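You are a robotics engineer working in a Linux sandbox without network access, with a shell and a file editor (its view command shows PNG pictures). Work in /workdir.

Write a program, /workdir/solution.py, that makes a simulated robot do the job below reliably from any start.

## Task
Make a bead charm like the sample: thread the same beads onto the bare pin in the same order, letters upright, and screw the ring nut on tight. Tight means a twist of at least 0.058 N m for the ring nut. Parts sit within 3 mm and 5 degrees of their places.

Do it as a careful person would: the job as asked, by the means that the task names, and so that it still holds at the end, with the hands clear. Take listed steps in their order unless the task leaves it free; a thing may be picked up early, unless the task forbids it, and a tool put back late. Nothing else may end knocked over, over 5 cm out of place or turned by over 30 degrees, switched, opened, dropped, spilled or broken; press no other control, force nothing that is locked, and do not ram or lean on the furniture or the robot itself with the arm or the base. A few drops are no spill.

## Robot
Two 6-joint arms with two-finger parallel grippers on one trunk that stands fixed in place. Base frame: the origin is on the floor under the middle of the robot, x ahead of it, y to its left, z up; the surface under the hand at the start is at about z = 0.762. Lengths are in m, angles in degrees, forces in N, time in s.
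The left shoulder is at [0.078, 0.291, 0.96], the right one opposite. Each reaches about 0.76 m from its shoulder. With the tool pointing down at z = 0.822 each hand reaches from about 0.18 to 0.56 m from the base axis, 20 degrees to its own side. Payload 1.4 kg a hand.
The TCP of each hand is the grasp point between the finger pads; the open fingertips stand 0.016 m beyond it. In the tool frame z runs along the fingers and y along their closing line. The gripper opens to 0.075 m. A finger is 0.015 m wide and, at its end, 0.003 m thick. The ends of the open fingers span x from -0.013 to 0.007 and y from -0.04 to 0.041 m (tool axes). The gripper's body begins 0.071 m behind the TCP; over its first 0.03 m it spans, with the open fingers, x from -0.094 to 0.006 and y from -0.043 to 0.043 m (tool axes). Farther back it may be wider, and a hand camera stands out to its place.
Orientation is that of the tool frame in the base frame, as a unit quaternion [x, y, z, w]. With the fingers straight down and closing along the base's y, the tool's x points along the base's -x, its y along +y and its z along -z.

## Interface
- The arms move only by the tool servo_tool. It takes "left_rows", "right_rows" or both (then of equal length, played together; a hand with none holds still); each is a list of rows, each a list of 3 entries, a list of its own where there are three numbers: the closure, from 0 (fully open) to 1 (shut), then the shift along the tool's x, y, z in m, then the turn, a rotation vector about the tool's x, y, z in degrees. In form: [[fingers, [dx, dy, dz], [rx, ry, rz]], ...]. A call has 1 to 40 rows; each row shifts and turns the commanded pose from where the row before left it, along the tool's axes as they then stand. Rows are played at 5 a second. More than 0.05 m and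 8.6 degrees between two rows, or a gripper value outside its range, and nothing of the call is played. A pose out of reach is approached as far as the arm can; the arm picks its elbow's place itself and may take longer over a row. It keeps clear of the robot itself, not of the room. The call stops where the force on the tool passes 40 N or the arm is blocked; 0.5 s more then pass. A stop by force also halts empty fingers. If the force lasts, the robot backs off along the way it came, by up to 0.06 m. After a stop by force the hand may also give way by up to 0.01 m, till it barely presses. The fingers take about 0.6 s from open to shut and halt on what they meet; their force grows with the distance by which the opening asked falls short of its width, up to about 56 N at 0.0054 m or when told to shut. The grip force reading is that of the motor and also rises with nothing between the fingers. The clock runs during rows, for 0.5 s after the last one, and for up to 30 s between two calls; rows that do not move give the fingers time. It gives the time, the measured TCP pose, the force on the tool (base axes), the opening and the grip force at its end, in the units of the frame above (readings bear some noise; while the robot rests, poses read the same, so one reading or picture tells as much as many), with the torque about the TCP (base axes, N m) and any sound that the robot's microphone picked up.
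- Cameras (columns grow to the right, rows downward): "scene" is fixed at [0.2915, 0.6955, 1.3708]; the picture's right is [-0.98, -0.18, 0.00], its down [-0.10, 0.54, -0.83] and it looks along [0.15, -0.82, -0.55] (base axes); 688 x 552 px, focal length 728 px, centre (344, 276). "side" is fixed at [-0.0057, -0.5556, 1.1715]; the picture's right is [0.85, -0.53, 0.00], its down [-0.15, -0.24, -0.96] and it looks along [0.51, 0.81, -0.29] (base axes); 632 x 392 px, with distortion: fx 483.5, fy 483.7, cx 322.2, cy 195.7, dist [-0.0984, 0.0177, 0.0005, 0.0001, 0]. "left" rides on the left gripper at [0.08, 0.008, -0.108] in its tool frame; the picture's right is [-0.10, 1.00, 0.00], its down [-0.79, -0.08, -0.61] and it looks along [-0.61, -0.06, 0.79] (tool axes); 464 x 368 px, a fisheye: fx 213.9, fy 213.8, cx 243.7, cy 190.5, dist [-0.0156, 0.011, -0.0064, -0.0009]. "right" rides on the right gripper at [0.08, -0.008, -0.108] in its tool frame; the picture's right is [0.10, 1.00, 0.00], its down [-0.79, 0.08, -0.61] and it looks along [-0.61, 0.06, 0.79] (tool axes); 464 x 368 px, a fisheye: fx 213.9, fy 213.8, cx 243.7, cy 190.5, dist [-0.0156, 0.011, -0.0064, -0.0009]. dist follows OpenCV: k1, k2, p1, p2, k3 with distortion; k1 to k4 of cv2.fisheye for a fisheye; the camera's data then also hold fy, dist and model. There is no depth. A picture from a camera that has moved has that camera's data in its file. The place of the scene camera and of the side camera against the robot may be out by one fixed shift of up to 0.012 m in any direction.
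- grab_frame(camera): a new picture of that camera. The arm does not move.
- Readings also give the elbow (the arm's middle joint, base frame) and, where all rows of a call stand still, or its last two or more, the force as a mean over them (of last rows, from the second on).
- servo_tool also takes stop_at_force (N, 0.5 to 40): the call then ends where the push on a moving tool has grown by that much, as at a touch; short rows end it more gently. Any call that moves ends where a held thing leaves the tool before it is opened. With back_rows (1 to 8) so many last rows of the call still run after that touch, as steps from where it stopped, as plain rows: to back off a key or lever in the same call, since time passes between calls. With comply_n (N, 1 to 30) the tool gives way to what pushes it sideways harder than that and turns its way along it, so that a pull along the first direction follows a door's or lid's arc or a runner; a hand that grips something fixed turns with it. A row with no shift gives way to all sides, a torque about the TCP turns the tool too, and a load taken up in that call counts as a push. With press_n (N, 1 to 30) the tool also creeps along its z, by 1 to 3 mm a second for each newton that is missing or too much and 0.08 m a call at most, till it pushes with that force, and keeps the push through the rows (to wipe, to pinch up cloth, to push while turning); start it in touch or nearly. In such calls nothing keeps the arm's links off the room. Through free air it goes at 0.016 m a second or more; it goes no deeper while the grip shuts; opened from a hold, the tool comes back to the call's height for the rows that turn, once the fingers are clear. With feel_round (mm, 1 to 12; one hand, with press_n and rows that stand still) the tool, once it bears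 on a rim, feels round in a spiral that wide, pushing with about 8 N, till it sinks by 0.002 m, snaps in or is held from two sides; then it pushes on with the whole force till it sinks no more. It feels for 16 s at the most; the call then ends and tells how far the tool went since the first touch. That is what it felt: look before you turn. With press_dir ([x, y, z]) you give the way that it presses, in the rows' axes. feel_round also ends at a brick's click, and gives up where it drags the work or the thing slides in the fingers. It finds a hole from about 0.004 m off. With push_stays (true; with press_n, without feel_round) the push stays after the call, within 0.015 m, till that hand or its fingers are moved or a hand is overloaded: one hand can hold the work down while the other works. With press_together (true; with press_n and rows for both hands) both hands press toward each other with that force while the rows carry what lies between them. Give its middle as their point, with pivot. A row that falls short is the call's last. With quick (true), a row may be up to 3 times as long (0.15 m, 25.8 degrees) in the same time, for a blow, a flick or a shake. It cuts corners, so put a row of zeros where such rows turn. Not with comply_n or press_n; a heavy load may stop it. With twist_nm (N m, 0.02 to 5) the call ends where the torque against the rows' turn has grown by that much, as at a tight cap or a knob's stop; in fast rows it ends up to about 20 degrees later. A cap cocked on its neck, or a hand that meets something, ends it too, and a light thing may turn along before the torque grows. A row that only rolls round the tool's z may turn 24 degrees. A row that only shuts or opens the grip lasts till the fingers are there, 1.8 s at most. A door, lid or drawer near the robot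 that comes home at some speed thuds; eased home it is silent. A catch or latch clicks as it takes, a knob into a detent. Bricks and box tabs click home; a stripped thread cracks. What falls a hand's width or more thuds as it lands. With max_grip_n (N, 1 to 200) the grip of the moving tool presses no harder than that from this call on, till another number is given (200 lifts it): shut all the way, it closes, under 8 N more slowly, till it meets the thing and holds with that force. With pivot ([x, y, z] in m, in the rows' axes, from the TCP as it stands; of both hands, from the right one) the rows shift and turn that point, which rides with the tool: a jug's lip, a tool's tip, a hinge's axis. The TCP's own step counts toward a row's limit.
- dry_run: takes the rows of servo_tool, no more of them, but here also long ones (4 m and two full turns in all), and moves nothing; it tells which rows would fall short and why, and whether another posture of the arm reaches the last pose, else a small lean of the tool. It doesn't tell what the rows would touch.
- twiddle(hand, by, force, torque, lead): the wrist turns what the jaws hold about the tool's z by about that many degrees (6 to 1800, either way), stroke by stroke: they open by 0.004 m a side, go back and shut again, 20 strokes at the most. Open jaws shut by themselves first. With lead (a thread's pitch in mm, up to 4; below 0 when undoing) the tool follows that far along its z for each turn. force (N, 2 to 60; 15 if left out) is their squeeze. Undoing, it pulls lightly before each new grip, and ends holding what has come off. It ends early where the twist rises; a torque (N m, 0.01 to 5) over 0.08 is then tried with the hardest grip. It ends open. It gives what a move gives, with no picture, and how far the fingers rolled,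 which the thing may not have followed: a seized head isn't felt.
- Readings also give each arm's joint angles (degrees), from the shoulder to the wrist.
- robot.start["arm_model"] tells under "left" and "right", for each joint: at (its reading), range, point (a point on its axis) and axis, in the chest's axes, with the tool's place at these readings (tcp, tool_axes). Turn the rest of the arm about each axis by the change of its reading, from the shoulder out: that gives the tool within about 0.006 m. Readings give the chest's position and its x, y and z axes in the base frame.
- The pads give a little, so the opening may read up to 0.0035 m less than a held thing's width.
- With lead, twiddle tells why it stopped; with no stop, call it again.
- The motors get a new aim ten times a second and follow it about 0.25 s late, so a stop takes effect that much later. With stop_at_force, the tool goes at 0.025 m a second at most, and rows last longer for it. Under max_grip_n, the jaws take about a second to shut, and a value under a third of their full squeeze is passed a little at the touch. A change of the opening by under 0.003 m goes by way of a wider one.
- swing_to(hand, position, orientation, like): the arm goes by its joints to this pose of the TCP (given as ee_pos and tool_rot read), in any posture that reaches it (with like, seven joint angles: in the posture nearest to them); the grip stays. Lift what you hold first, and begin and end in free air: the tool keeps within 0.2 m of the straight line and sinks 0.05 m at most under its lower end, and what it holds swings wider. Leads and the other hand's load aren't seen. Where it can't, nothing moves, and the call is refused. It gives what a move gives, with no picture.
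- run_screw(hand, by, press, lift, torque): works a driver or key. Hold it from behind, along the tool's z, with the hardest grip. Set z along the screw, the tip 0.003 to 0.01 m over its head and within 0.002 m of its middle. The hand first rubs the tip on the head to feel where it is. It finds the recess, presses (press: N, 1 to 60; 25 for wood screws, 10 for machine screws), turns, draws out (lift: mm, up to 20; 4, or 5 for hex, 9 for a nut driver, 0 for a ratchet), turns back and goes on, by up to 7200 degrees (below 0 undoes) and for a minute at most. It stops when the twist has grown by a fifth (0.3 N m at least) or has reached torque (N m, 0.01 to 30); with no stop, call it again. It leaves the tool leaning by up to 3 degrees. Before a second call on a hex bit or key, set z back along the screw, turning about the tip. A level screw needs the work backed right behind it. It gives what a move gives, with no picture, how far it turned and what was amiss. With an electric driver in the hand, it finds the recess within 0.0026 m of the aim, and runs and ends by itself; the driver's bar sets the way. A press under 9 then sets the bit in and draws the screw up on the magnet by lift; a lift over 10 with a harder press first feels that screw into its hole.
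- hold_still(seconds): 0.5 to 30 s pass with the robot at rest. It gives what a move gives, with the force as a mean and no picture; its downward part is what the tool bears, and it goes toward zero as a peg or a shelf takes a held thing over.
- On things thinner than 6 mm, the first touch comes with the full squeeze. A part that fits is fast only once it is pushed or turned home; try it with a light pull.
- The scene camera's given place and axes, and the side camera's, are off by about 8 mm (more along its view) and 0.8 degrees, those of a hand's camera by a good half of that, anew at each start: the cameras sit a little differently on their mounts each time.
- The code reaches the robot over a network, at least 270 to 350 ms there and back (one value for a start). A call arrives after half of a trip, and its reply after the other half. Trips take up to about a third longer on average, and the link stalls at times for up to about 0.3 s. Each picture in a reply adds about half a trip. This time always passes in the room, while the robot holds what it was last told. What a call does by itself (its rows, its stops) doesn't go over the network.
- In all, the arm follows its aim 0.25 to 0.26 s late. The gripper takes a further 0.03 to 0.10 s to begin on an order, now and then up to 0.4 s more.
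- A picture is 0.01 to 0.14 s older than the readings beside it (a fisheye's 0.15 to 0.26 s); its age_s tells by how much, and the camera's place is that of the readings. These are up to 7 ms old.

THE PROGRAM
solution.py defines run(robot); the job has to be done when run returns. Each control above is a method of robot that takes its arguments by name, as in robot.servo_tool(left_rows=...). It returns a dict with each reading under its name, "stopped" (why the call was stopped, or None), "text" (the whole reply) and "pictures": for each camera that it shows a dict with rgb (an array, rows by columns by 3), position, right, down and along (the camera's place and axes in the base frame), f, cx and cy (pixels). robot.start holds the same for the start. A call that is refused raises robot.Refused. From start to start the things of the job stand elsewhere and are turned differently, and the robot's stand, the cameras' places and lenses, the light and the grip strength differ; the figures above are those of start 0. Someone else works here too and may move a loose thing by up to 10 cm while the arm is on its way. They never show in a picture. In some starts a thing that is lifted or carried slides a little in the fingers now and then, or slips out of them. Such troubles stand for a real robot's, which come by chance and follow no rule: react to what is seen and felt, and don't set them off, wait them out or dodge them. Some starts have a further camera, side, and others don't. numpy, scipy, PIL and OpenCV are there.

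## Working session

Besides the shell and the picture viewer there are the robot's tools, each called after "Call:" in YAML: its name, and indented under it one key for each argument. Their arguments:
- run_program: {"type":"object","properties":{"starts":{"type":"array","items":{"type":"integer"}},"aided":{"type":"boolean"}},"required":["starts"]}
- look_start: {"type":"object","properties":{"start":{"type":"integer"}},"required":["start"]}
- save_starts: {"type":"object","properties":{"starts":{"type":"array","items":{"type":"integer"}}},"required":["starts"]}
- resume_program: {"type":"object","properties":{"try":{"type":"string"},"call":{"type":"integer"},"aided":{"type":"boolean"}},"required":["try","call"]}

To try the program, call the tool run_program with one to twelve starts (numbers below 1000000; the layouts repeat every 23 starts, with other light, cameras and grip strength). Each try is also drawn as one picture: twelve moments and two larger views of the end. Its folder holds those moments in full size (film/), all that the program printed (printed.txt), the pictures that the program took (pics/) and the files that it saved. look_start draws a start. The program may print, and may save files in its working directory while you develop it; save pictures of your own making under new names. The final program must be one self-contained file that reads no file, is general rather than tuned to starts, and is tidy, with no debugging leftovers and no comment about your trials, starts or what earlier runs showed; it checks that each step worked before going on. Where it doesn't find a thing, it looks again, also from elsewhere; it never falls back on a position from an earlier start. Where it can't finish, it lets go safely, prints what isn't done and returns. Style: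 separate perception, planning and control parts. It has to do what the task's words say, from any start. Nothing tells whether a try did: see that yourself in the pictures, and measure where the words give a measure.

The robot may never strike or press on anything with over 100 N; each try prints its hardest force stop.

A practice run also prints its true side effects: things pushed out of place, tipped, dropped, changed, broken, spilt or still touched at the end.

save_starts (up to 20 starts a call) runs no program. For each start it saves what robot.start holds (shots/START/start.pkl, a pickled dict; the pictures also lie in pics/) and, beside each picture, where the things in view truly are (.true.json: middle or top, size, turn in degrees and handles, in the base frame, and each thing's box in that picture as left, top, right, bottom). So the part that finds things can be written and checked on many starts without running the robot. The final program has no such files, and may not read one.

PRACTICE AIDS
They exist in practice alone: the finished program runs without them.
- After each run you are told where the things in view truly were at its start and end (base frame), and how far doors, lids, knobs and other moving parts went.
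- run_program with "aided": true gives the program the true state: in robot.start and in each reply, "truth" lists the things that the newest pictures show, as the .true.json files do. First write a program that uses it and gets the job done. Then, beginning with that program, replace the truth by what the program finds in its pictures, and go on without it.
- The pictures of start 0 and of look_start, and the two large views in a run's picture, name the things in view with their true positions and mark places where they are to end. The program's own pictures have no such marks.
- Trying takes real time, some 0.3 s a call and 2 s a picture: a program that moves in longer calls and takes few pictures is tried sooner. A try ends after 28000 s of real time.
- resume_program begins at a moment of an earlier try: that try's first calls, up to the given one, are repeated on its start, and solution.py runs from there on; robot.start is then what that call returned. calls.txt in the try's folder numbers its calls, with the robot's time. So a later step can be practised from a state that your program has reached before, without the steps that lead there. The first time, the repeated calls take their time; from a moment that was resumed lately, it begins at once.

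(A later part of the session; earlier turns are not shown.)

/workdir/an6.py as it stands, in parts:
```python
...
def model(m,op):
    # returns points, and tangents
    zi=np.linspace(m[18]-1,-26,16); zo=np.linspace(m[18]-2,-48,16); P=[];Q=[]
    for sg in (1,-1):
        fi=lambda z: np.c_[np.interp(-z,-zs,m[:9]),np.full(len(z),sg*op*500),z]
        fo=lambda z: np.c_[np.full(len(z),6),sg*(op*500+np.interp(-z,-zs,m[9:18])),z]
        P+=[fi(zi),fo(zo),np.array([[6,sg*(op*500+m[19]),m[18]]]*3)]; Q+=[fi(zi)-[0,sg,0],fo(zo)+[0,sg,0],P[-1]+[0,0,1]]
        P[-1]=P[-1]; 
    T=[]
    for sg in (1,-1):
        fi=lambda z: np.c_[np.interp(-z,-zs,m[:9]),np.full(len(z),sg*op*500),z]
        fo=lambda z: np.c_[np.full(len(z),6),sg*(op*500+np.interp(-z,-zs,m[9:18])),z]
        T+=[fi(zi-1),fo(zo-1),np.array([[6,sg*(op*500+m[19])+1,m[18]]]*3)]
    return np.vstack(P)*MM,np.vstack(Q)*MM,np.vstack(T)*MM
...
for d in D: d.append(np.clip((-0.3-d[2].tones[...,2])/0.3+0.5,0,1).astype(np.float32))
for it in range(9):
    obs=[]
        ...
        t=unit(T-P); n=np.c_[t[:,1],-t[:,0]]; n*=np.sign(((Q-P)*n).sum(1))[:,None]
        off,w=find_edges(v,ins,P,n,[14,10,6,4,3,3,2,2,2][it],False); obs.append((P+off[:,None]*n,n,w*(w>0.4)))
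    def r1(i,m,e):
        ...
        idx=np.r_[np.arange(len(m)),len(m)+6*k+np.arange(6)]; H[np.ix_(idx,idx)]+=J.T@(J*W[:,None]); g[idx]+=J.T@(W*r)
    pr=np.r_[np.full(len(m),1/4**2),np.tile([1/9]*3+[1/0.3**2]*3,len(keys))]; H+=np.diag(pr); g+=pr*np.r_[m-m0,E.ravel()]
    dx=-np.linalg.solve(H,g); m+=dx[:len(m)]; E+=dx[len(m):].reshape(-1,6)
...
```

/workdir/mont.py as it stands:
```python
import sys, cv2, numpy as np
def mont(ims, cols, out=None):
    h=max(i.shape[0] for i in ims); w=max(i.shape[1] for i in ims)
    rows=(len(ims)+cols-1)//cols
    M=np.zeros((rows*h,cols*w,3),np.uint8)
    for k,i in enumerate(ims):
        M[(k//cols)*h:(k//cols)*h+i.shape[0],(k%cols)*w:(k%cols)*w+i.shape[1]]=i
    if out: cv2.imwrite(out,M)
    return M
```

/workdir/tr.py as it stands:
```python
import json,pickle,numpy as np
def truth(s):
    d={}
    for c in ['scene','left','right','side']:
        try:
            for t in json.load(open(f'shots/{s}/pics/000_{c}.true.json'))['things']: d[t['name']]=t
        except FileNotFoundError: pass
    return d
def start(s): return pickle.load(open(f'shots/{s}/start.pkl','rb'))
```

View /workdir/v/h.png

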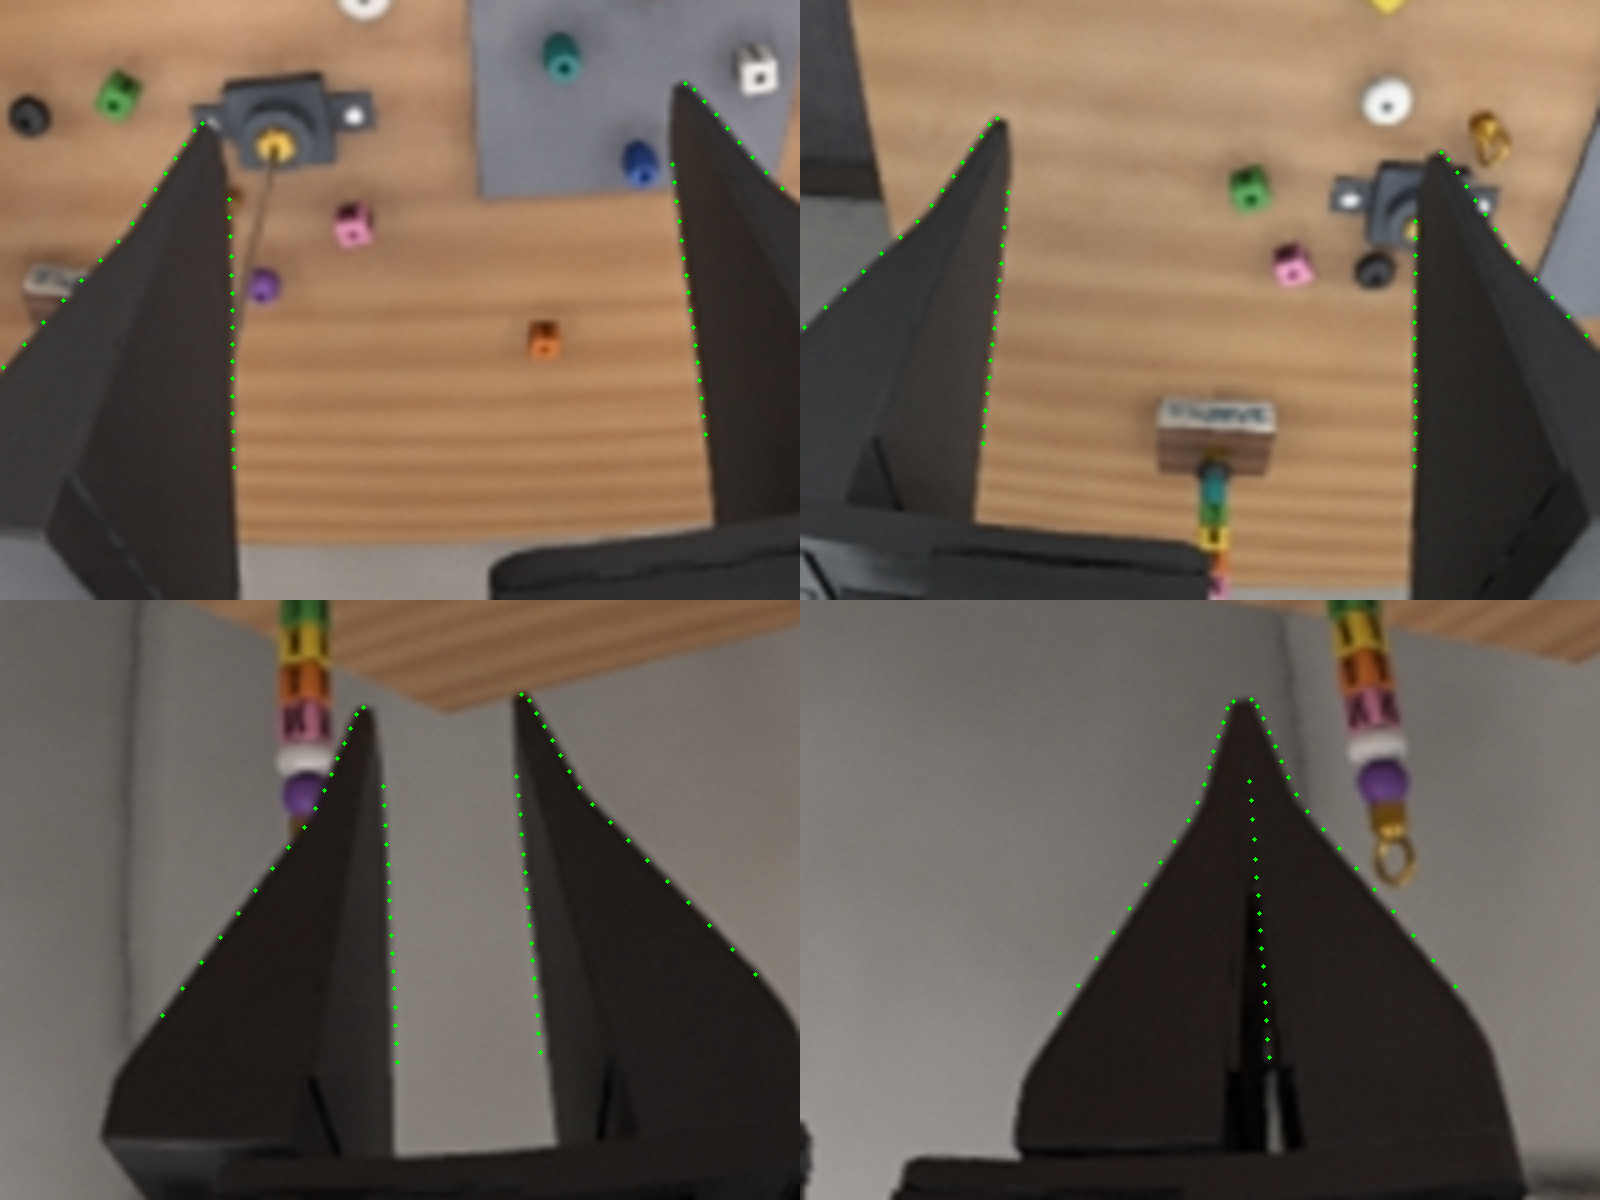

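```bash
cd /workdir; python3 - <<'E'
s=open('an6.py').read()
s=s.replace("16,1.5]\n","16,1.5,0,0,6]\n")
s=s.replace("np.full(len(z),sg*op*500),z]","sg*(op*500+m[20]+m[21]*(16-z)/50),z]")
s=s.replace("np.full(len(z),6),sg","6+(m[22]-6)*(16-z)/66,sg")
s=s.replace("pr=np.r_[np.full(len(m),1/4**2),np.tile([1/9]*3+[1/0.3**2]*3,len(keys))];","pr=np.r_[np.full(len(m),1/10**2),np.tile([1/16]*3+[1/0.3**2]*3,len(keys))]; pr[18]=1e4; pr[22]=1;")
s=s.replace("obs.append((P+off[:,None]*n,n,w*(w>0.4)))","obs.append((P+off[:,None]*n,n,w*(w>0.4)*(1 if op>0.05 else 2)*np.tile(np.r_[np.full(16,op>0.01),np.ones(19)],2)))")
s=s.replace("range(9)","range(13)").replace("2,2,2][it]","2,2,2,2,2,2,2][it]")
open('an6.py','w').write(s)
E
python3 an6.py | tail -19
```

```text
9 0.08437878725971712 [ -3.55 -13.26 -21.41 -27.96 -34.78 -41.63 -48.56 -94.   -94.     2.82   4.22   5.7    6.94   9.63  13.12  16.44  19.83  23.77  16.     2.97  -0.11   2.44   6.04]
10 0.09046415159189072 [ -3.93 -13.6  -21.67 -28.2  -35.06 -41.91 -48.88 -94.   -94.     2.94   4.34   5.79   7.04   9.8   13.29  16.58  19.95  23.86  16.     2.2   -0.1    2.46   6.15]
11 0.09477778727437411 [ -3.49 -13.17 -21.33 -27.92 -34.77 -41.63 -48.53 -94.   -94.     2.83   4.23   5.72   6.97   9.69  13.17  16.49  19.91  23.83  16.     1.68  -0.13   2.47   5.97]
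12 0.08417472753419822 [ -3.35 -13.08 -21.26 -27.83 -34.65 -41.51 -48.44 -94.   -94.     2.8    4.2    5.7    6.94   9.62  13.11  16.43  19.83  23.77  16.     2.83  -0.12   2.45   5.98]
[ 0.29  0.13  1.23 -0.06  0.01  0.03] [3.63 2.77 4.44 0.23 0.23 0.18] [10.53  8.79 11.31  0.65  0.62  0.45]
[-3.81 -5.41  6.95 -0.03  0.14  0.15] [-4.13  2.88  6.02 -0.05 -0.01 -0.15] [ 1.09  3.73  0.55  0.15  0.14 -0.2 ]
[[-3.81 -5.41  6.95 -0.03  0.14  0.15]
 [ 3.83  1.04  0.15 -0.1  -0.16  0.13]
 [-7.55 -3.45 11.31  0.16  0.11 -0.26]
 [-1.75 -2.69  3.    0.06 -0.17 -0.07]
 [-4.13  2.88  6.02 -0.05 -0.01 -0.15]
 [-1.22 -0.9   8.1   0.14  0.22  0.2 ]
 [ 1.4  -2.46 -5.45  0.42 -0.   -0.1 ]
 [ 1.63 -3.56 -1.03 -0.26  0.09  0.36]]
[[-0.1  -0.79 -0.61]
 [ 1.   -0.08 -0.06]
 [ 0.   -0.61  0.79]] [[ 0.1  -0.79 -0.61]
 [ 1.    0.08  0.06]
 [-0.   -0.61  0.79]]
```

```bash
cd /workdir; ls; ls src runs; cat build.sh; cat src/00_head.py src/10_known.py src/20_view.py
```

```text
an1.py
an2.py
an3.py
an4.py
an5.py
an6.py
build.sh
cs.py
e1.py
e2.py
explib.py
kin.py
kin0.py
lib.py
mont.py
pics
runs
shots
solution.py
src
start0
t1.py
tr.py
v
runs:
003_start0
004_start4

src:
00_head.py
10_known.py
20_view.py
cd /workdir; cat src/*.py > lib.py
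"""Copy a sample bead charm: thread its beads onto the bare pin and screw the ring nut on.

The file has four parts: what is known beforehand, perception, planning and control; the job
at the end ties them together.  Lengths are in m and angles in degrees, in the base frame.
"""
from dataclasses import dataclass, field

import cv2
import numpy as np
from scipy.optimize import least_squares
from scipy.spatial.transform import Rotation

# ======================================================================================
# Geometry
# ======================================================================================

MM = 0.001
EX, EY, UP = np.eye(3)


def unit(v):
    return v / np.maximum(np.linalg.norm(v, axis=-1, keepdims=True), 1e-12)


def norm(v):
    return float(np.linalg.norm(v))


def turn(axis, degrees):
    return Rotation.from_rotvec(np.multiply.outer(np.radians(degrees), axis)).as_matrix()


def from_rotvec(v):
    return Rotation.from_rotvec(v).as_matrix()


def to_rotvec(R):
    return Rotation.from_matrix(R).as_rotvec()


def angle_between(a, b):
    return float(np.degrees(np.arccos(np.clip(unit(a) @ unit(b), -1, 1))))


def shortest_turn(a, b):
    """The smallest rotation that takes direction a to direction b."""
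    axis = np.cross(a, b)
    return turn(unit(axis if norm(axis) > 1e-9 else np.cross(a, [0.6, 0.8, 0.0])), angle_between(a, b))


def heading(v):
    return float(np.degrees(np.arctan2(v[1], v[0])))


def level(azimuth):
    return np.array([np.cos(np.radians(azimuth)), np.sin(np.radians(azimuth)), 0.0])


def wrap(angle, period=360.0):
    return (angle + period / 2) % period - period / 2


def tool_frame(azimuth, lean):
    """Tool axes with a level closing line and the fingers leaning from straight down toward the azimuth."""
    return turn(UP, azimuth) @ turn(EY, -lean) @ np.diag([-1.0, 1.0, -1.0])


@dataclass
class Pose:
    p: np.ndarray
    R: np.ndarray = field(default_factory=lambda: np.eye(3))

    def __matmul__(self, other):
        return Pose(self.p + self.R @ other.p, self.R @ other.R)

    def inverse(self):
        return Pose(-self.R.T @ self.p, self.R.T)

    def apply(self, points):
        return np.asarray(points) @ self.R.T + self.p

    def shifted(self, by):
        return Pose(self.p + by, self.R)

    def turned(self, R, about):
        return Pose(about + R @ (self.p - about), R @ self.R)

    def toward(self, other, share):
        return Pose(self.p + share * (other.p - self.p), from_rotvec(share * to_rotvec(other.R @ self.R.T)) @ self.R)

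    @property
    def axis(self):
        return self.R[:, 2]


# ======================================================================================
# What is known beforehand: the kit's parts and the robot's hand
# ======================================================================================

TABLE_Z = 0.762
BOARD_THICKNESS = 6 * MM
HOLE_RADIUS = 3 * MM


def revolve(profile_mm, sides=32):
    a = np.arange(sides) * 2 * np.pi / sides
    return MM * np.vstack([np.c_[r * np.cos(a), r * np.sin(a), np.full(sides, z)] for r, z in profile_mm])


def box_corners(low, high):
    return np.array([[x, y, z] for x in (low[0], high[0]) for y in (low[1], high[1]) for z in (low[2], high[2])])


@dataclass(frozen=True, eq=False)
class Shape:
    """A part's form about its middle, with z along its hole."""
    name: str
    height: float
    width: float
    hull: np.ndarray


_S = np.linspace(-1, 1, 11)
DISC = Shape("disc", 12 * MM, 26 * MM, revolve(zip(13 * (1 - np.abs(np.sin(_S * 1.45)) ** 2.5) ** 0.4, 6.04 * np.sin(_S * 1.45))))
ROUND = Shape("round", 19 * MM, 22 * MM, revolve(zip(11 * np.cos(_S * 1.042), 11 * np.sin(_S * 1.042))))
BARREL = Shape("barrel", 22 * MM, 19 * MM, revolve(zip(9.5 - 2.8 * _S ** 2, 11 * _S)))
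CUBE = Shape("letter", 18 * MM, 18 * MM, box_corners([-9 * MM] * 3, [9 * MM] * 3))
NUT = Shape("nut", 35 * MM, 23 * MM, revolve([(7.9, -17.5), (7.9, -8.0), (4.0, -3.5)]))
RING_MIDDLE, RING_RADIUS, RING_WIRE = 6.2 * MM, 9.3 * MM, 2.0 * MM

# log(R/G), log(B/G) and log brightness, each against that of the table top
COLOURS = {
    "black": (-0.22, 0.31, -0.85), "white": (-0.23, 0.27, 0.45), "teal": (-1.02, 0.27, -0.50),
    "green": (-0.76, -0.28, -0.30), "yellow": (-0.11, -0.66, 0.10), "orange": (0.28, -0.34, -0.15),
    "pink": (0.18, 0.48, 0.15), "purple": (0.13, 0.88, -0.20), "red": (0.69, 0.40, -0.35),
    "blue": (-0.65, 0.90, -0.50), "gold": (0.06, -0.55, -0.20),
}
WOOD, GREY, PAPER = (0.0, 0.0, 0.0), (-0.27, 0.35, 0.0), (-0.14, 0.39, 0.48)


@dataclass(frozen=True, eq=False)
class Kind:
    colour: str
    shape: Shape
    letter: str = ""

    def __str__(self):
        return "ring nut" if self.shape is NUT else f"{self.colour} {self.shape.name} bead"


BEADS = [
    Kind("black", DISC), Kind("white", DISC), Kind("yellow", DISC), Kind("teal", BARREL), Kind("blue", BARREL),
    Kind("purple", ROUND), Kind("red", ROUND), Kind("pink", CUBE, "M"), Kind("orange", CUBE, "A"),
    Kind("yellow", CUBE, "K"), Kind("green", CUBE, "E"), Kind("white", CUBE, "T"),
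]
RING_NUT = Kind("gold", NUT)


# ======================================================================================
# Perception: single pictures
# ======================================================================================

class View:
    """One picture with its lens, its colours and the best estimate of the camera's pose."""

    def __init__(self, picture):
        self.rgb = np.asarray(picture["rgb"], np.float32)
        self.focal = np.array([picture["f"], picture.get("fy", picture["f"])])
        self.centre = np.array([picture["cx"], picture["cy"]]) - 0.5
        self.fisheye = picture.get("model") == "fisheye"
        self.dist = np.asarray(picture.get("dist", np.zeros(4)))
        axes = np.array([picture["right"], picture["down"], picture["along"]]).T
        self.given = Pose(np.array(picture["position"]), from_rotvec(to_rotvec(axes)))
        self.pose = self.given
        self.tones = self._tones()
        self._likeness = {}

    def _tones(self):
        """Log-chroma and log-brightness, with the table top as the white balance."""
        log = np.log(cv2.GaussianBlur(self.rgb, (0, 0), 0.5) + 8)
        tones = np.dstack([log[..., 0] - log[..., 1], log[..., 2] - log[..., 1], log.mean(-1)])
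        red, blue, bright = tones.transpose(2, 0, 1)
        wood = (red > 0.14) & (red < 0.45) & (blue < -0.15) & (blue > -0.55) & (bright > 4.0)
        reference = np.median(tones[wood], axis=0) if wood.sum() > 1500 else (0.24, -0.30, 4.9)
        return (tones - reference).astype(np.float32)

    def _bend(self, r):
        k, r2 = self.dist, r * r
        return 1 + r2 * (k[0] + r2 * (k[1] + r2 * (k[2] + r2 * k[3]))) if self.fisheye else 1 + r2 * (k[0] + r2 * k[1])

    def project(self, points, pose=None):
        pose = pose or self.pose
        v = (np.asarray(points) - pose.p) @ pose.R
        off = np.maximum(np.hypot(v[..., 0], v[..., 1]), 1e-9)
        r = np.minimum(np.arctan2(off, v[..., 2]), 1.5) if self.fisheye else np.minimum(off / np.maximum(v[..., 2], 1e-6), 2)
        return self.centre + self.focal * v[..., :2] * (r * self._bend(r) / off)[..., None]

    def rays(self, pixels):
        m = (np.asarray(pixels, float) - self.centre) / self.focal
        bent = r = np.maximum(np.linalg.norm(m, axis=-1, keepdims=True), 1e-9)
        for _ in range(6):
            r = bent / self._bend(r)
        angle = r if self.fisheye else np.arctan(r)
        return np.concatenate([m / bent * np.sin(angle), np.cos(angle)], -1) @ self.pose.R.T

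    def on_plane(self, pixels, z):
        rays = self.rays(pixels)
        return self.pose.p + rays * ((z - self.pose.p[2]) / np.minimum(rays[..., 2:], -1e-3))

    def scale(self, point):
        """Pixels per metre at a point."""
        return self.focal[0] / norm(point - self.pose.p)

    def shows(self, pixels, margin=2.0):
        height, width = self.rgb.shape[:2]
        inside = np.all((pixels >= margin) & (pixels <= (width - 1 - margin, height - 1 - margin)), axis=-1)
        if self.fisheye:
            inside &= np.linalg.norm((pixels - self.centre) / self.focal, axis=-1) < 1.06 - margin / self.focal[0]
        return inside

    @staticmethod
    def sample(image, pixels):
        flat = np.ascontiguousarray(pixels, np.float32).reshape(-1, 2)
        padded = np.resize(flat, (-(-len(flat) // 1000), 1000, 2))
        values = cv2.remap(image, padded, None, cv2.INTER_LINEAR, borderMode=cv2.BORDER_REPLICATE)
        return values.reshape(-1, *image.shape[2:])[:len(flat)].reshape(pixels.shape[:-1] + image.shape[2:])

    def likeness(self, colour):
        """For each pixel, from 0 to 1, how much it looks like the colour and not like its surroundings."""
        if colour not in self._likeness:
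            self._likeness[colour] = self._rate(colour).astype(np.float32)
        return self._likeness[colour]

    def _rate(self, colour):
        def step(x):
            return np.clip(0.5 + x / 2, 0, 1)

        chroma, bright = self.tones[..., :2], self.tones[..., 2]
        own = np.array(COLOURS[colour][:2], np.float32)
        if colour in ("black", "white"):
            neutral = step((0.2 - np.linalg.norm(chroma - own, axis=-1)) / 0.08)
            if colour == "black":
                return neutral * step((-0.45 - bright) / 0.15)
            return neutral * step((bright - 0.14) / 0.12) * step((0.06 - (chroma - own) @ np.float32([0.7, 0.7])) / 0.04 + 1)
        rate = np.ones_like(bright)
        alike = {"gold": ("orange", "yellow"), "orange": ("gold",), "yellow": ("gold",)}.get(colour, ())
        rivals = [WOOD, GREY, PAPER] + [tone for name, tone in COLOURS.items() if name != colour and name not in alike]
        for rival in rivals:
            gap = own - np.float32(rival[:2])
            rate = np.minimum(rate, step(((chroma - own) @ gap / (gap @ gap) + 0.5) / 0.25))
        return rate


def find_edges(view, inside, pixels, normals, reach, by_chroma=True):
    """Search along each outward normal for where the rating `inside` ends.

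    Returns the edges' distances from the pixels and how clear each one is, from 0 to 1.
    """
    steps = np.arange(-reach - 2.5, reach + 2.6, 0.5)
    spots = pixels[:, None] + steps[None, :, None] * normals[:, None]

    def sides(profile):
        sums = np.cumsum(profile, axis=1)
        means = (sums[:, 3:] - sums[:, :-3]) / 3
        return means[:, :-6], means[:, 6:]

    def padded(profile):
        return np.concatenate([profile[:, :1], profile], axis=1)[:, 1:]

    rated_in, rated_out = sides(padded(View.sample(inside, spots)))
    colour_in, colour_out = sides(padded(np.log(View.sample(view.rgb, spots) + 8)))
    contrast = np.linalg.norm(colour_in - colour_out, axis=-1)
    middles = steps[5:5 + contrast.shape[1]]
    clarity = rated_in * (1 - 0.85 * rated_out) * contrast / (contrast + 0.15)
    best = np.argmax(clarity * (1 - 0.3 * (middles / reach) ** 2), axis=1)
    rough = middles[best]

    for _ in range(2):
        fine = rough[:, None] + np.arange(-2, 2.1, 0.5)
        colours = View.sample(view.rgb, pixels[:, None] + fine[..., None] * normals[:, None])
        outer = colours[:, -2:].mean(1)
        across = colours[:, :2].mean(1) - outer
        if by_chroma:
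            across -= 0.85 * unit(outer) * np.sum(across * unit(outer), axis=1, keepdims=True)
        slope = np.maximum(-np.diff(np.einsum("nmc,nc->nm", colours, across), axis=1), 0) ** 2 + 1e-9
        rough = (slope * (fine[:, 1:] - 0.25)).sum(1) / slope.sum(1)
    return rough, clarity[np.arange(len(best)), best] * view.shows(pixels + rough[:, None] * normals, 3)
```

```bash
cd /workdir; cat explib.py; cat e2.py; cat kin.py; cat kin0.py; cat tr.py mont.py
```

```text
import numpy as np, pickle, time
from scipy.spatial.transform import Rotation as Ro
np.set_printoptions(precision=4,suppress=True,linewidth=160)
def rot(a,deg): return Ro.from_rotvec(np.asarray(a,float)*np.radians(deg)).as_matrix()
def tool(az,tilt,roll=0): return rot([0,0,1],az)@rot([0,1,0],-tilt)@np.diag([-1.,1,-1])@rot([0,0,1],roll)
class X:
    def __init__(s,robot):
        s.r=robot; s.last=robot.start; s.log=[]; s.g={'left':0.,'right':0.}
        s.cmd={h:s.pose(h) for h in s.g}
    def pose(s,h): return np.array(s.last[h+'_ee_pos']),Ro.from_quat(s.last[h+'_tool_rot']).as_matrix()
    def rec(s,tag,r):
        if 'left_ee_pos' in r: s.last=r
        s.log.append((tag,r,{h:(c[0].copy(),c[1].copy()) for h,c in s.cmd.items()})); return r
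    def rows(s,h,pts,g=None):
        if g is not None: s.g[h]=g
        out=[];p0,R0=s.cmd[h]
        for p,R in pts:
            out.append([s.g[h],(R0.T@(p-p0)).tolist(),np.degrees(Ro.from_matrix(R0.T@R).as_rotvec()).tolist()]);p0,R0=p,R
        s.cmd[h]=(p0,R0); return out
    def line(s,h,p,R=None,step=0.03,deg=8):
        p0,R0=s.cmd[h]; R=R0 if R is None else R; p=np.array(p,float); w=Ro.from_matrix(R0.T@R).as_rotvec()
        n=max(1,int(np.ceil(max(np.linalg.norm(p-p0)/step,np.degrees(np.linalg.norm(w))/deg))))
        return [(p0+(p-p0)*k/n,R0@Ro.from_rotvec(w*k/n).as_matrix()) for k in range(1,n+1)]
    def play(s,h,pts,g=None,tag='move',show=True,**kw):
        for k in range(0,len(pts),40):
            r=s.rec(tag,s.r.servo_tool(**{h+'_rows':s.rows(h,pts[k:k+40],g)},**kw))
        if show: s.show(h,tag)
        return r
    def show(s,h,tag=''):
        r=s.last;q,Q=s.pose(h)
        print(tag,h,'t',r['t'],'pos',q,'err mm',np.round((q-s.cmd[h][0])*1e3,1),'deg',np.round(np.degrees(Ro.from_matrix(Q@s.cmd[h][1].T).as_rotvec()),1),'F',r[h+'_contact_force'],'T',r[h+'_torque'],'op',r[h+'_opening'],r[h+'_grasp_force'],r['stopped'] or '')
    def move(s,h,p,R=None,g=None,step=0.03,deg=8,tag='move',**kw): return s.play(h,s.line(h,p,R,step,deg),g,tag,**kw)
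    def by(s,h,d,**kw): return s.move(h,s.cmd[h][0]+np.array(d),**kw)
    def snap(s,c,tag='snap'): return s.rec(tag,s.r.grab_frame(camera=c))
    def save(s): pickle.dump(s.log,open('log.pkl','wb'))
def run(robot):
    x=X(robot); T={t['name']:np.array(t['centre']) for t in robot.start['truth']}
    def close(h,p,az,tilt,dist,elev,tag,g=0):
        R=tool(az,tilt); u=np.array([np.cos(np.radians(az)),np.sin(np.radians(az)),0])
        C=p-u*dist*np.cos(np.radians(elev))+[0,0,dist*np.sin(np.radians(elev))]
        P=C-R@[0.08,0.008 if h=='left' else -0.008,-0.108]
        up(h); x.move(h,[P[0],P[1],max(P[2],1.0)],R,g=g,show=False); x.move(h,P,R); x.snap(h,tag)
    def up(h):
        p,R=x.cmd[h]
        if p[2]<0.99: x.move(h,[p[0],p[1],1.0],show=False)
    try:
        x.move('right',[0.36,-0.297,0.95],tool(0,20))
        x.move('right',[0.36,-0.297,1.0],tool(0,30))
        x.move('left',[0.33,0.3,1.02],tool(0,30))
        close('right',T['ring nut'],10,40,0.055,35,'nut')
        close('right',T['ring nut'],-25,42,0.06,30,'nut')
        close('right',T['teal barrel bead'],-5,42,0.07,45,'teal')
        close('right',T['sample charm']+[0,0,0.08],25,75,0.06,25,'sample')
        x.snap('scene')
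        x.move('right',x.cmd['right'][0]+[-0.1,-0.05,0.02]); x.snap('right','sample2')
        close('right',T['charm pin']+[0,0,0.075],40,70,0.05,25,'tip')
        x.move('right',[0.36,-0.2,1.03],tool(20,45))
        close('left',T['white disc bead'],-5,40,0.055,45,'white')
        close('left',T['purple round bead'],-5,45,0.055,40,'purple')
        close('left',T['orange letter bead'],-10,35,0.06,55,'orange')
        up('left')
        # finger views
        x.move('left',[0.42,0.06,1.05],tool(-10,50),g=0.75)
        x.move('right',[0.41,-0.04,1.07],tool(70,55),g=0); x.snap('right','finger'); x.snap('left','finger')
        x.move('right',[0.42,-0.0,1.07],tool(80,55),g=0); x.snap('right','finger'); x.snap('left','finger'); x.snap('scene')
        x.move('left',[0.42,0.08,1.05],tool(-10,50,-40),g=0.75); x.snap('right','finger')
        x.move('right',[0.3,-0.3,1.0],tool(10,30))
        rng=np.random.default_rng(0)
        for h,sg in [('left',1),('right',-1)]:
            x.move(h,[0.3,0.3*sg,1.0],tool(0,30),g=0)
            V={'left':[(0.33,0.2,0.9,-10,0,0),(0.45,0.25,0.86,0,20,0),(0.52,0.2,0.84,-20,35,0),(0.36,0.2,0.82,-50,30,0),(0.36,0.2,0.85,40,15,0),(0.32,0.14,0.85,-30,10,30),(0.34,0.1,0.98,-30,20,-30),(0.41,0.055,0.98,-80,35,0),(0.41,0.055,0.98,-35,35,0),(0.41,0.055,0.98,20,35,0),(0.45,0.1,1.0,-30,30,0)],
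               'right':[(0.33,-0.1,0.9,20,0,0),(0.33,-0.08,0.84,40,20,0),(0.32,-0.06,0.85,70,30,0),(0.33,-0.05,0.85,0,20,0),(0.34,0.0,0.98,30,20,-30),(0.41,0.055,0.98,85,35,0),(0.41,0.055,0.98,45,35,0),(0.41,0.055,0.98,0,40,0),(0.45,0.0,1.0,30,30,0)]}[h]
            for v in V:
                x.move(h,v[:3],tool(*v[3:])); x.snap(h,'cal')
            x.move(h,[0.3,0.3*sg,1.0],tool(0,30))
    finally: x.save()
from tr import *
from kin0 import zero
from scipy.spatial.transform import Rotation as Ro
np.set_printoptions(precision=4,suppress=True,linewidth=160)
def rot(a,deg):
    return Ro.from_rotvec(np.asarray(a,float)*np.radians(deg)).as_matrix()
def tool(az,tilt,roll=0):
    "tool z leaning toward azimuth az by tilt from straight down, then rolled"
    D=np.diag([-1.,1,-1])
    return rot([0,0,1],az)@rot([0,1,0],-tilt)@D@rot([0,0,1],roll)
class Arm:
    def __init__(s,st,h):
        m=st['arm_model'][h]; s.P,s.A,s.t,s.R=zero(m); s.rng=np.array(m['range']); s.c=np.array(st['chest position']); s.sg=1 if h=='right' else -1
    def fk(s,q,pts=False):
        R=np.eye(3);t=np.zeros(3);out=[]
        for j in range(7):
            out.append(R@s.P[j]+t+s.c)
            if j==2: continue
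            Q=rot(s.A[j],q[j]); t=R@(s.P[j]-Q@s.P[j])+t; R=R@Q
        if pts: return np.array(out)
        return R@s.t+t+s.c,R@s.R
    def ik(s,p,R):
        W=p-s.c-R@np.array([0.044,0,0.1662])
        b=s.P[0]; az=np.arctan2(W[1]-b[1],W[0]-b[0]); u=np.array([np.cos(az),np.sin(az),0]); v=np.array([-u[1],u[0],0])
        z=R[:,2]; zu,zv,zz=z@u,z@v,z[2]
        q6=np.degrees(np.arccos(s.sg*zv)); pit=np.arctan2(zu,zz)  # total pitch from up
        if pit<0: pit+=2*np.pi
        r=(W-b)@u-0.02-0.074*np.sin(pit); h=W[2]-0.074*np.cos(pit)
        l1=0.264;l2=np.hypot(0.06,0.245);o=np.arctan2(0.06,0.245);d=np.hypot(r,h)
        c=(d*d-l1*l1-l2*l2)/(2*l1*l2)
        if c>1: return None,-(d-l1-l2)*1000
        e=np.arccos(c); q2=np.arctan2(r,h)-np.arctan2(l2*np.sin(e),l1+l2*np.cos(e)); q4=e+o; q5=pit-q2-q4
        q=np.array([s.sg*np.degrees(az),np.degrees(q2),0,np.degrees(q4),np.degrees(q5),q6,0])
        _,R0=s.fk(q); D=R0.T@R; a=np.degrees(np.arctan2(D[1,0],D[0,0])); q[6]=a*s.sg
        k=[0,1,3,4,5,6]
        return q,min(np.minimum(q-s.rng[:,0],s.rng[:,1]-q)[k].min(),(l1+l2-d)*1000)
if __name__=='__main__':
    st=start(0);A={h:Arm(st,h) for h in ['left','right']}
    for s in [0,4,11]:
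      t=start(s)
      for h in A:
        p,R=A[h].fk(t[h+'_joint angles']); print(p,t[h+'_ee_pos'],A[h].ik(np.array(t[h+'_ee_pos']),Ro.from_quat(t[h+'_tool_rot']).as_matrix()),t[h+'_joint angles'])
    pins=[(0.46,0.055),(0.46,-0.095),(0.41,0.055),(0.46,0.005),(0.46,0.105),(0.51,0.005),(0.46,-0.045),(0.51,-0.045)]
    for p in pins:
        h='left' if p[1]>0 else 'right'; a=A[h]; az0=np.degrees(np.arctan2(p[1]-a.P[0][1],p[0]-0.06))
        print(p,h,round(az0))
        for z in [0.96]:
          for tilt in [0,10,20,30,45,60,75,90]:
            ok=[d for d in range(-180,180,5) if a.ik(np.array([*p,z]),tool(az0+d,tilt))[1]>2]
            okr=[d for d in range(-180,180,5) if a.ik(np.array([*p,z]),tool(az0,tilt,d))[1]>2]
            print('   z',z,'tilt',tilt,'cone',ok[:1],ok[-1:],len(ok),'roll',okr[:1],okr[-1:],len(okr))
    for r in [0.2,0.3,0.4,0.45,0.5,0.55,0.6,0.65,0.7]:
        print(r,[t for t in range(-60,91,5) if A['left'].ik(np.array([0.06+r,0.3,0.778]),tool(0,t))[1]>3])
from tr import *
from scipy.spatial.transform import Rotation as Ro
np.set_printoptions(precision=4,suppress=True,linewidth=160)
def zero(m):
    P=np.array(m['point']);A=np.array(m['axis']);tcp=np.array(m['tcp']);R=np.array(m['tool_axes']).T
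    for j in range(7):
        if not A[j].any(): continue
        a=A[j]/np.linalg.norm(A[j]);Q=Ro.from_rotvec(-a*np.radians(m['at'][j])).as_matrix();p=P[j].copy()
        P[j+1:]=(P[j+1:]-p)@Q.T+p;A[j+1:]=A[j+1:]@Q.T;tcp=Q@(tcp-p)+p;R=Q@R
    return P,A,tcp,R
if __name__=='__main__':
  for s in [0,4,11]:
    st=start(s)
    print(st['chest position'],st['chest axes'])
    for h in ['left','right']:
        P,A,tcp,R=zero(st['arm_model'][h]); print(s,h,st[h+'_joint angles'],st[h+'_tool_rot']); 
        if s!=11: print(np.c_[P,A]);
        print(tcp,R.ravel())
import json,pickle,numpy as np
def truth(s):
    d={}
    for c in ['scene','left','right','side']:
        try:
            for t in json.load(open(f'shots/{s}/pics/000_{c}.true.json'))['things']: d[t['name']]=t
        except FileNotFoundError: pass
    return d
def start(s): return pickle.load(open(f'shots/{s}/start.pkl','rb'))
import sys, cv2, numpy as np
def mont(ims, cols, out=None):
    h=max(i.shape[0] for i in ims); w=max(i.shape[1] for i in ims)
    rows=(len(ims)+cols-1)//cols
    M=np.zeros((rows*h,cols*w,3),np.uint8)
    for k,i in enumerate(ims):
        M[(k//cols)*h:(k//cols)*h+i.shape[0],(k%cols)*w:(k%cols)*w+i.shape[1]]=i
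    if out: cv2.imwrite(out,M)
    return M
```

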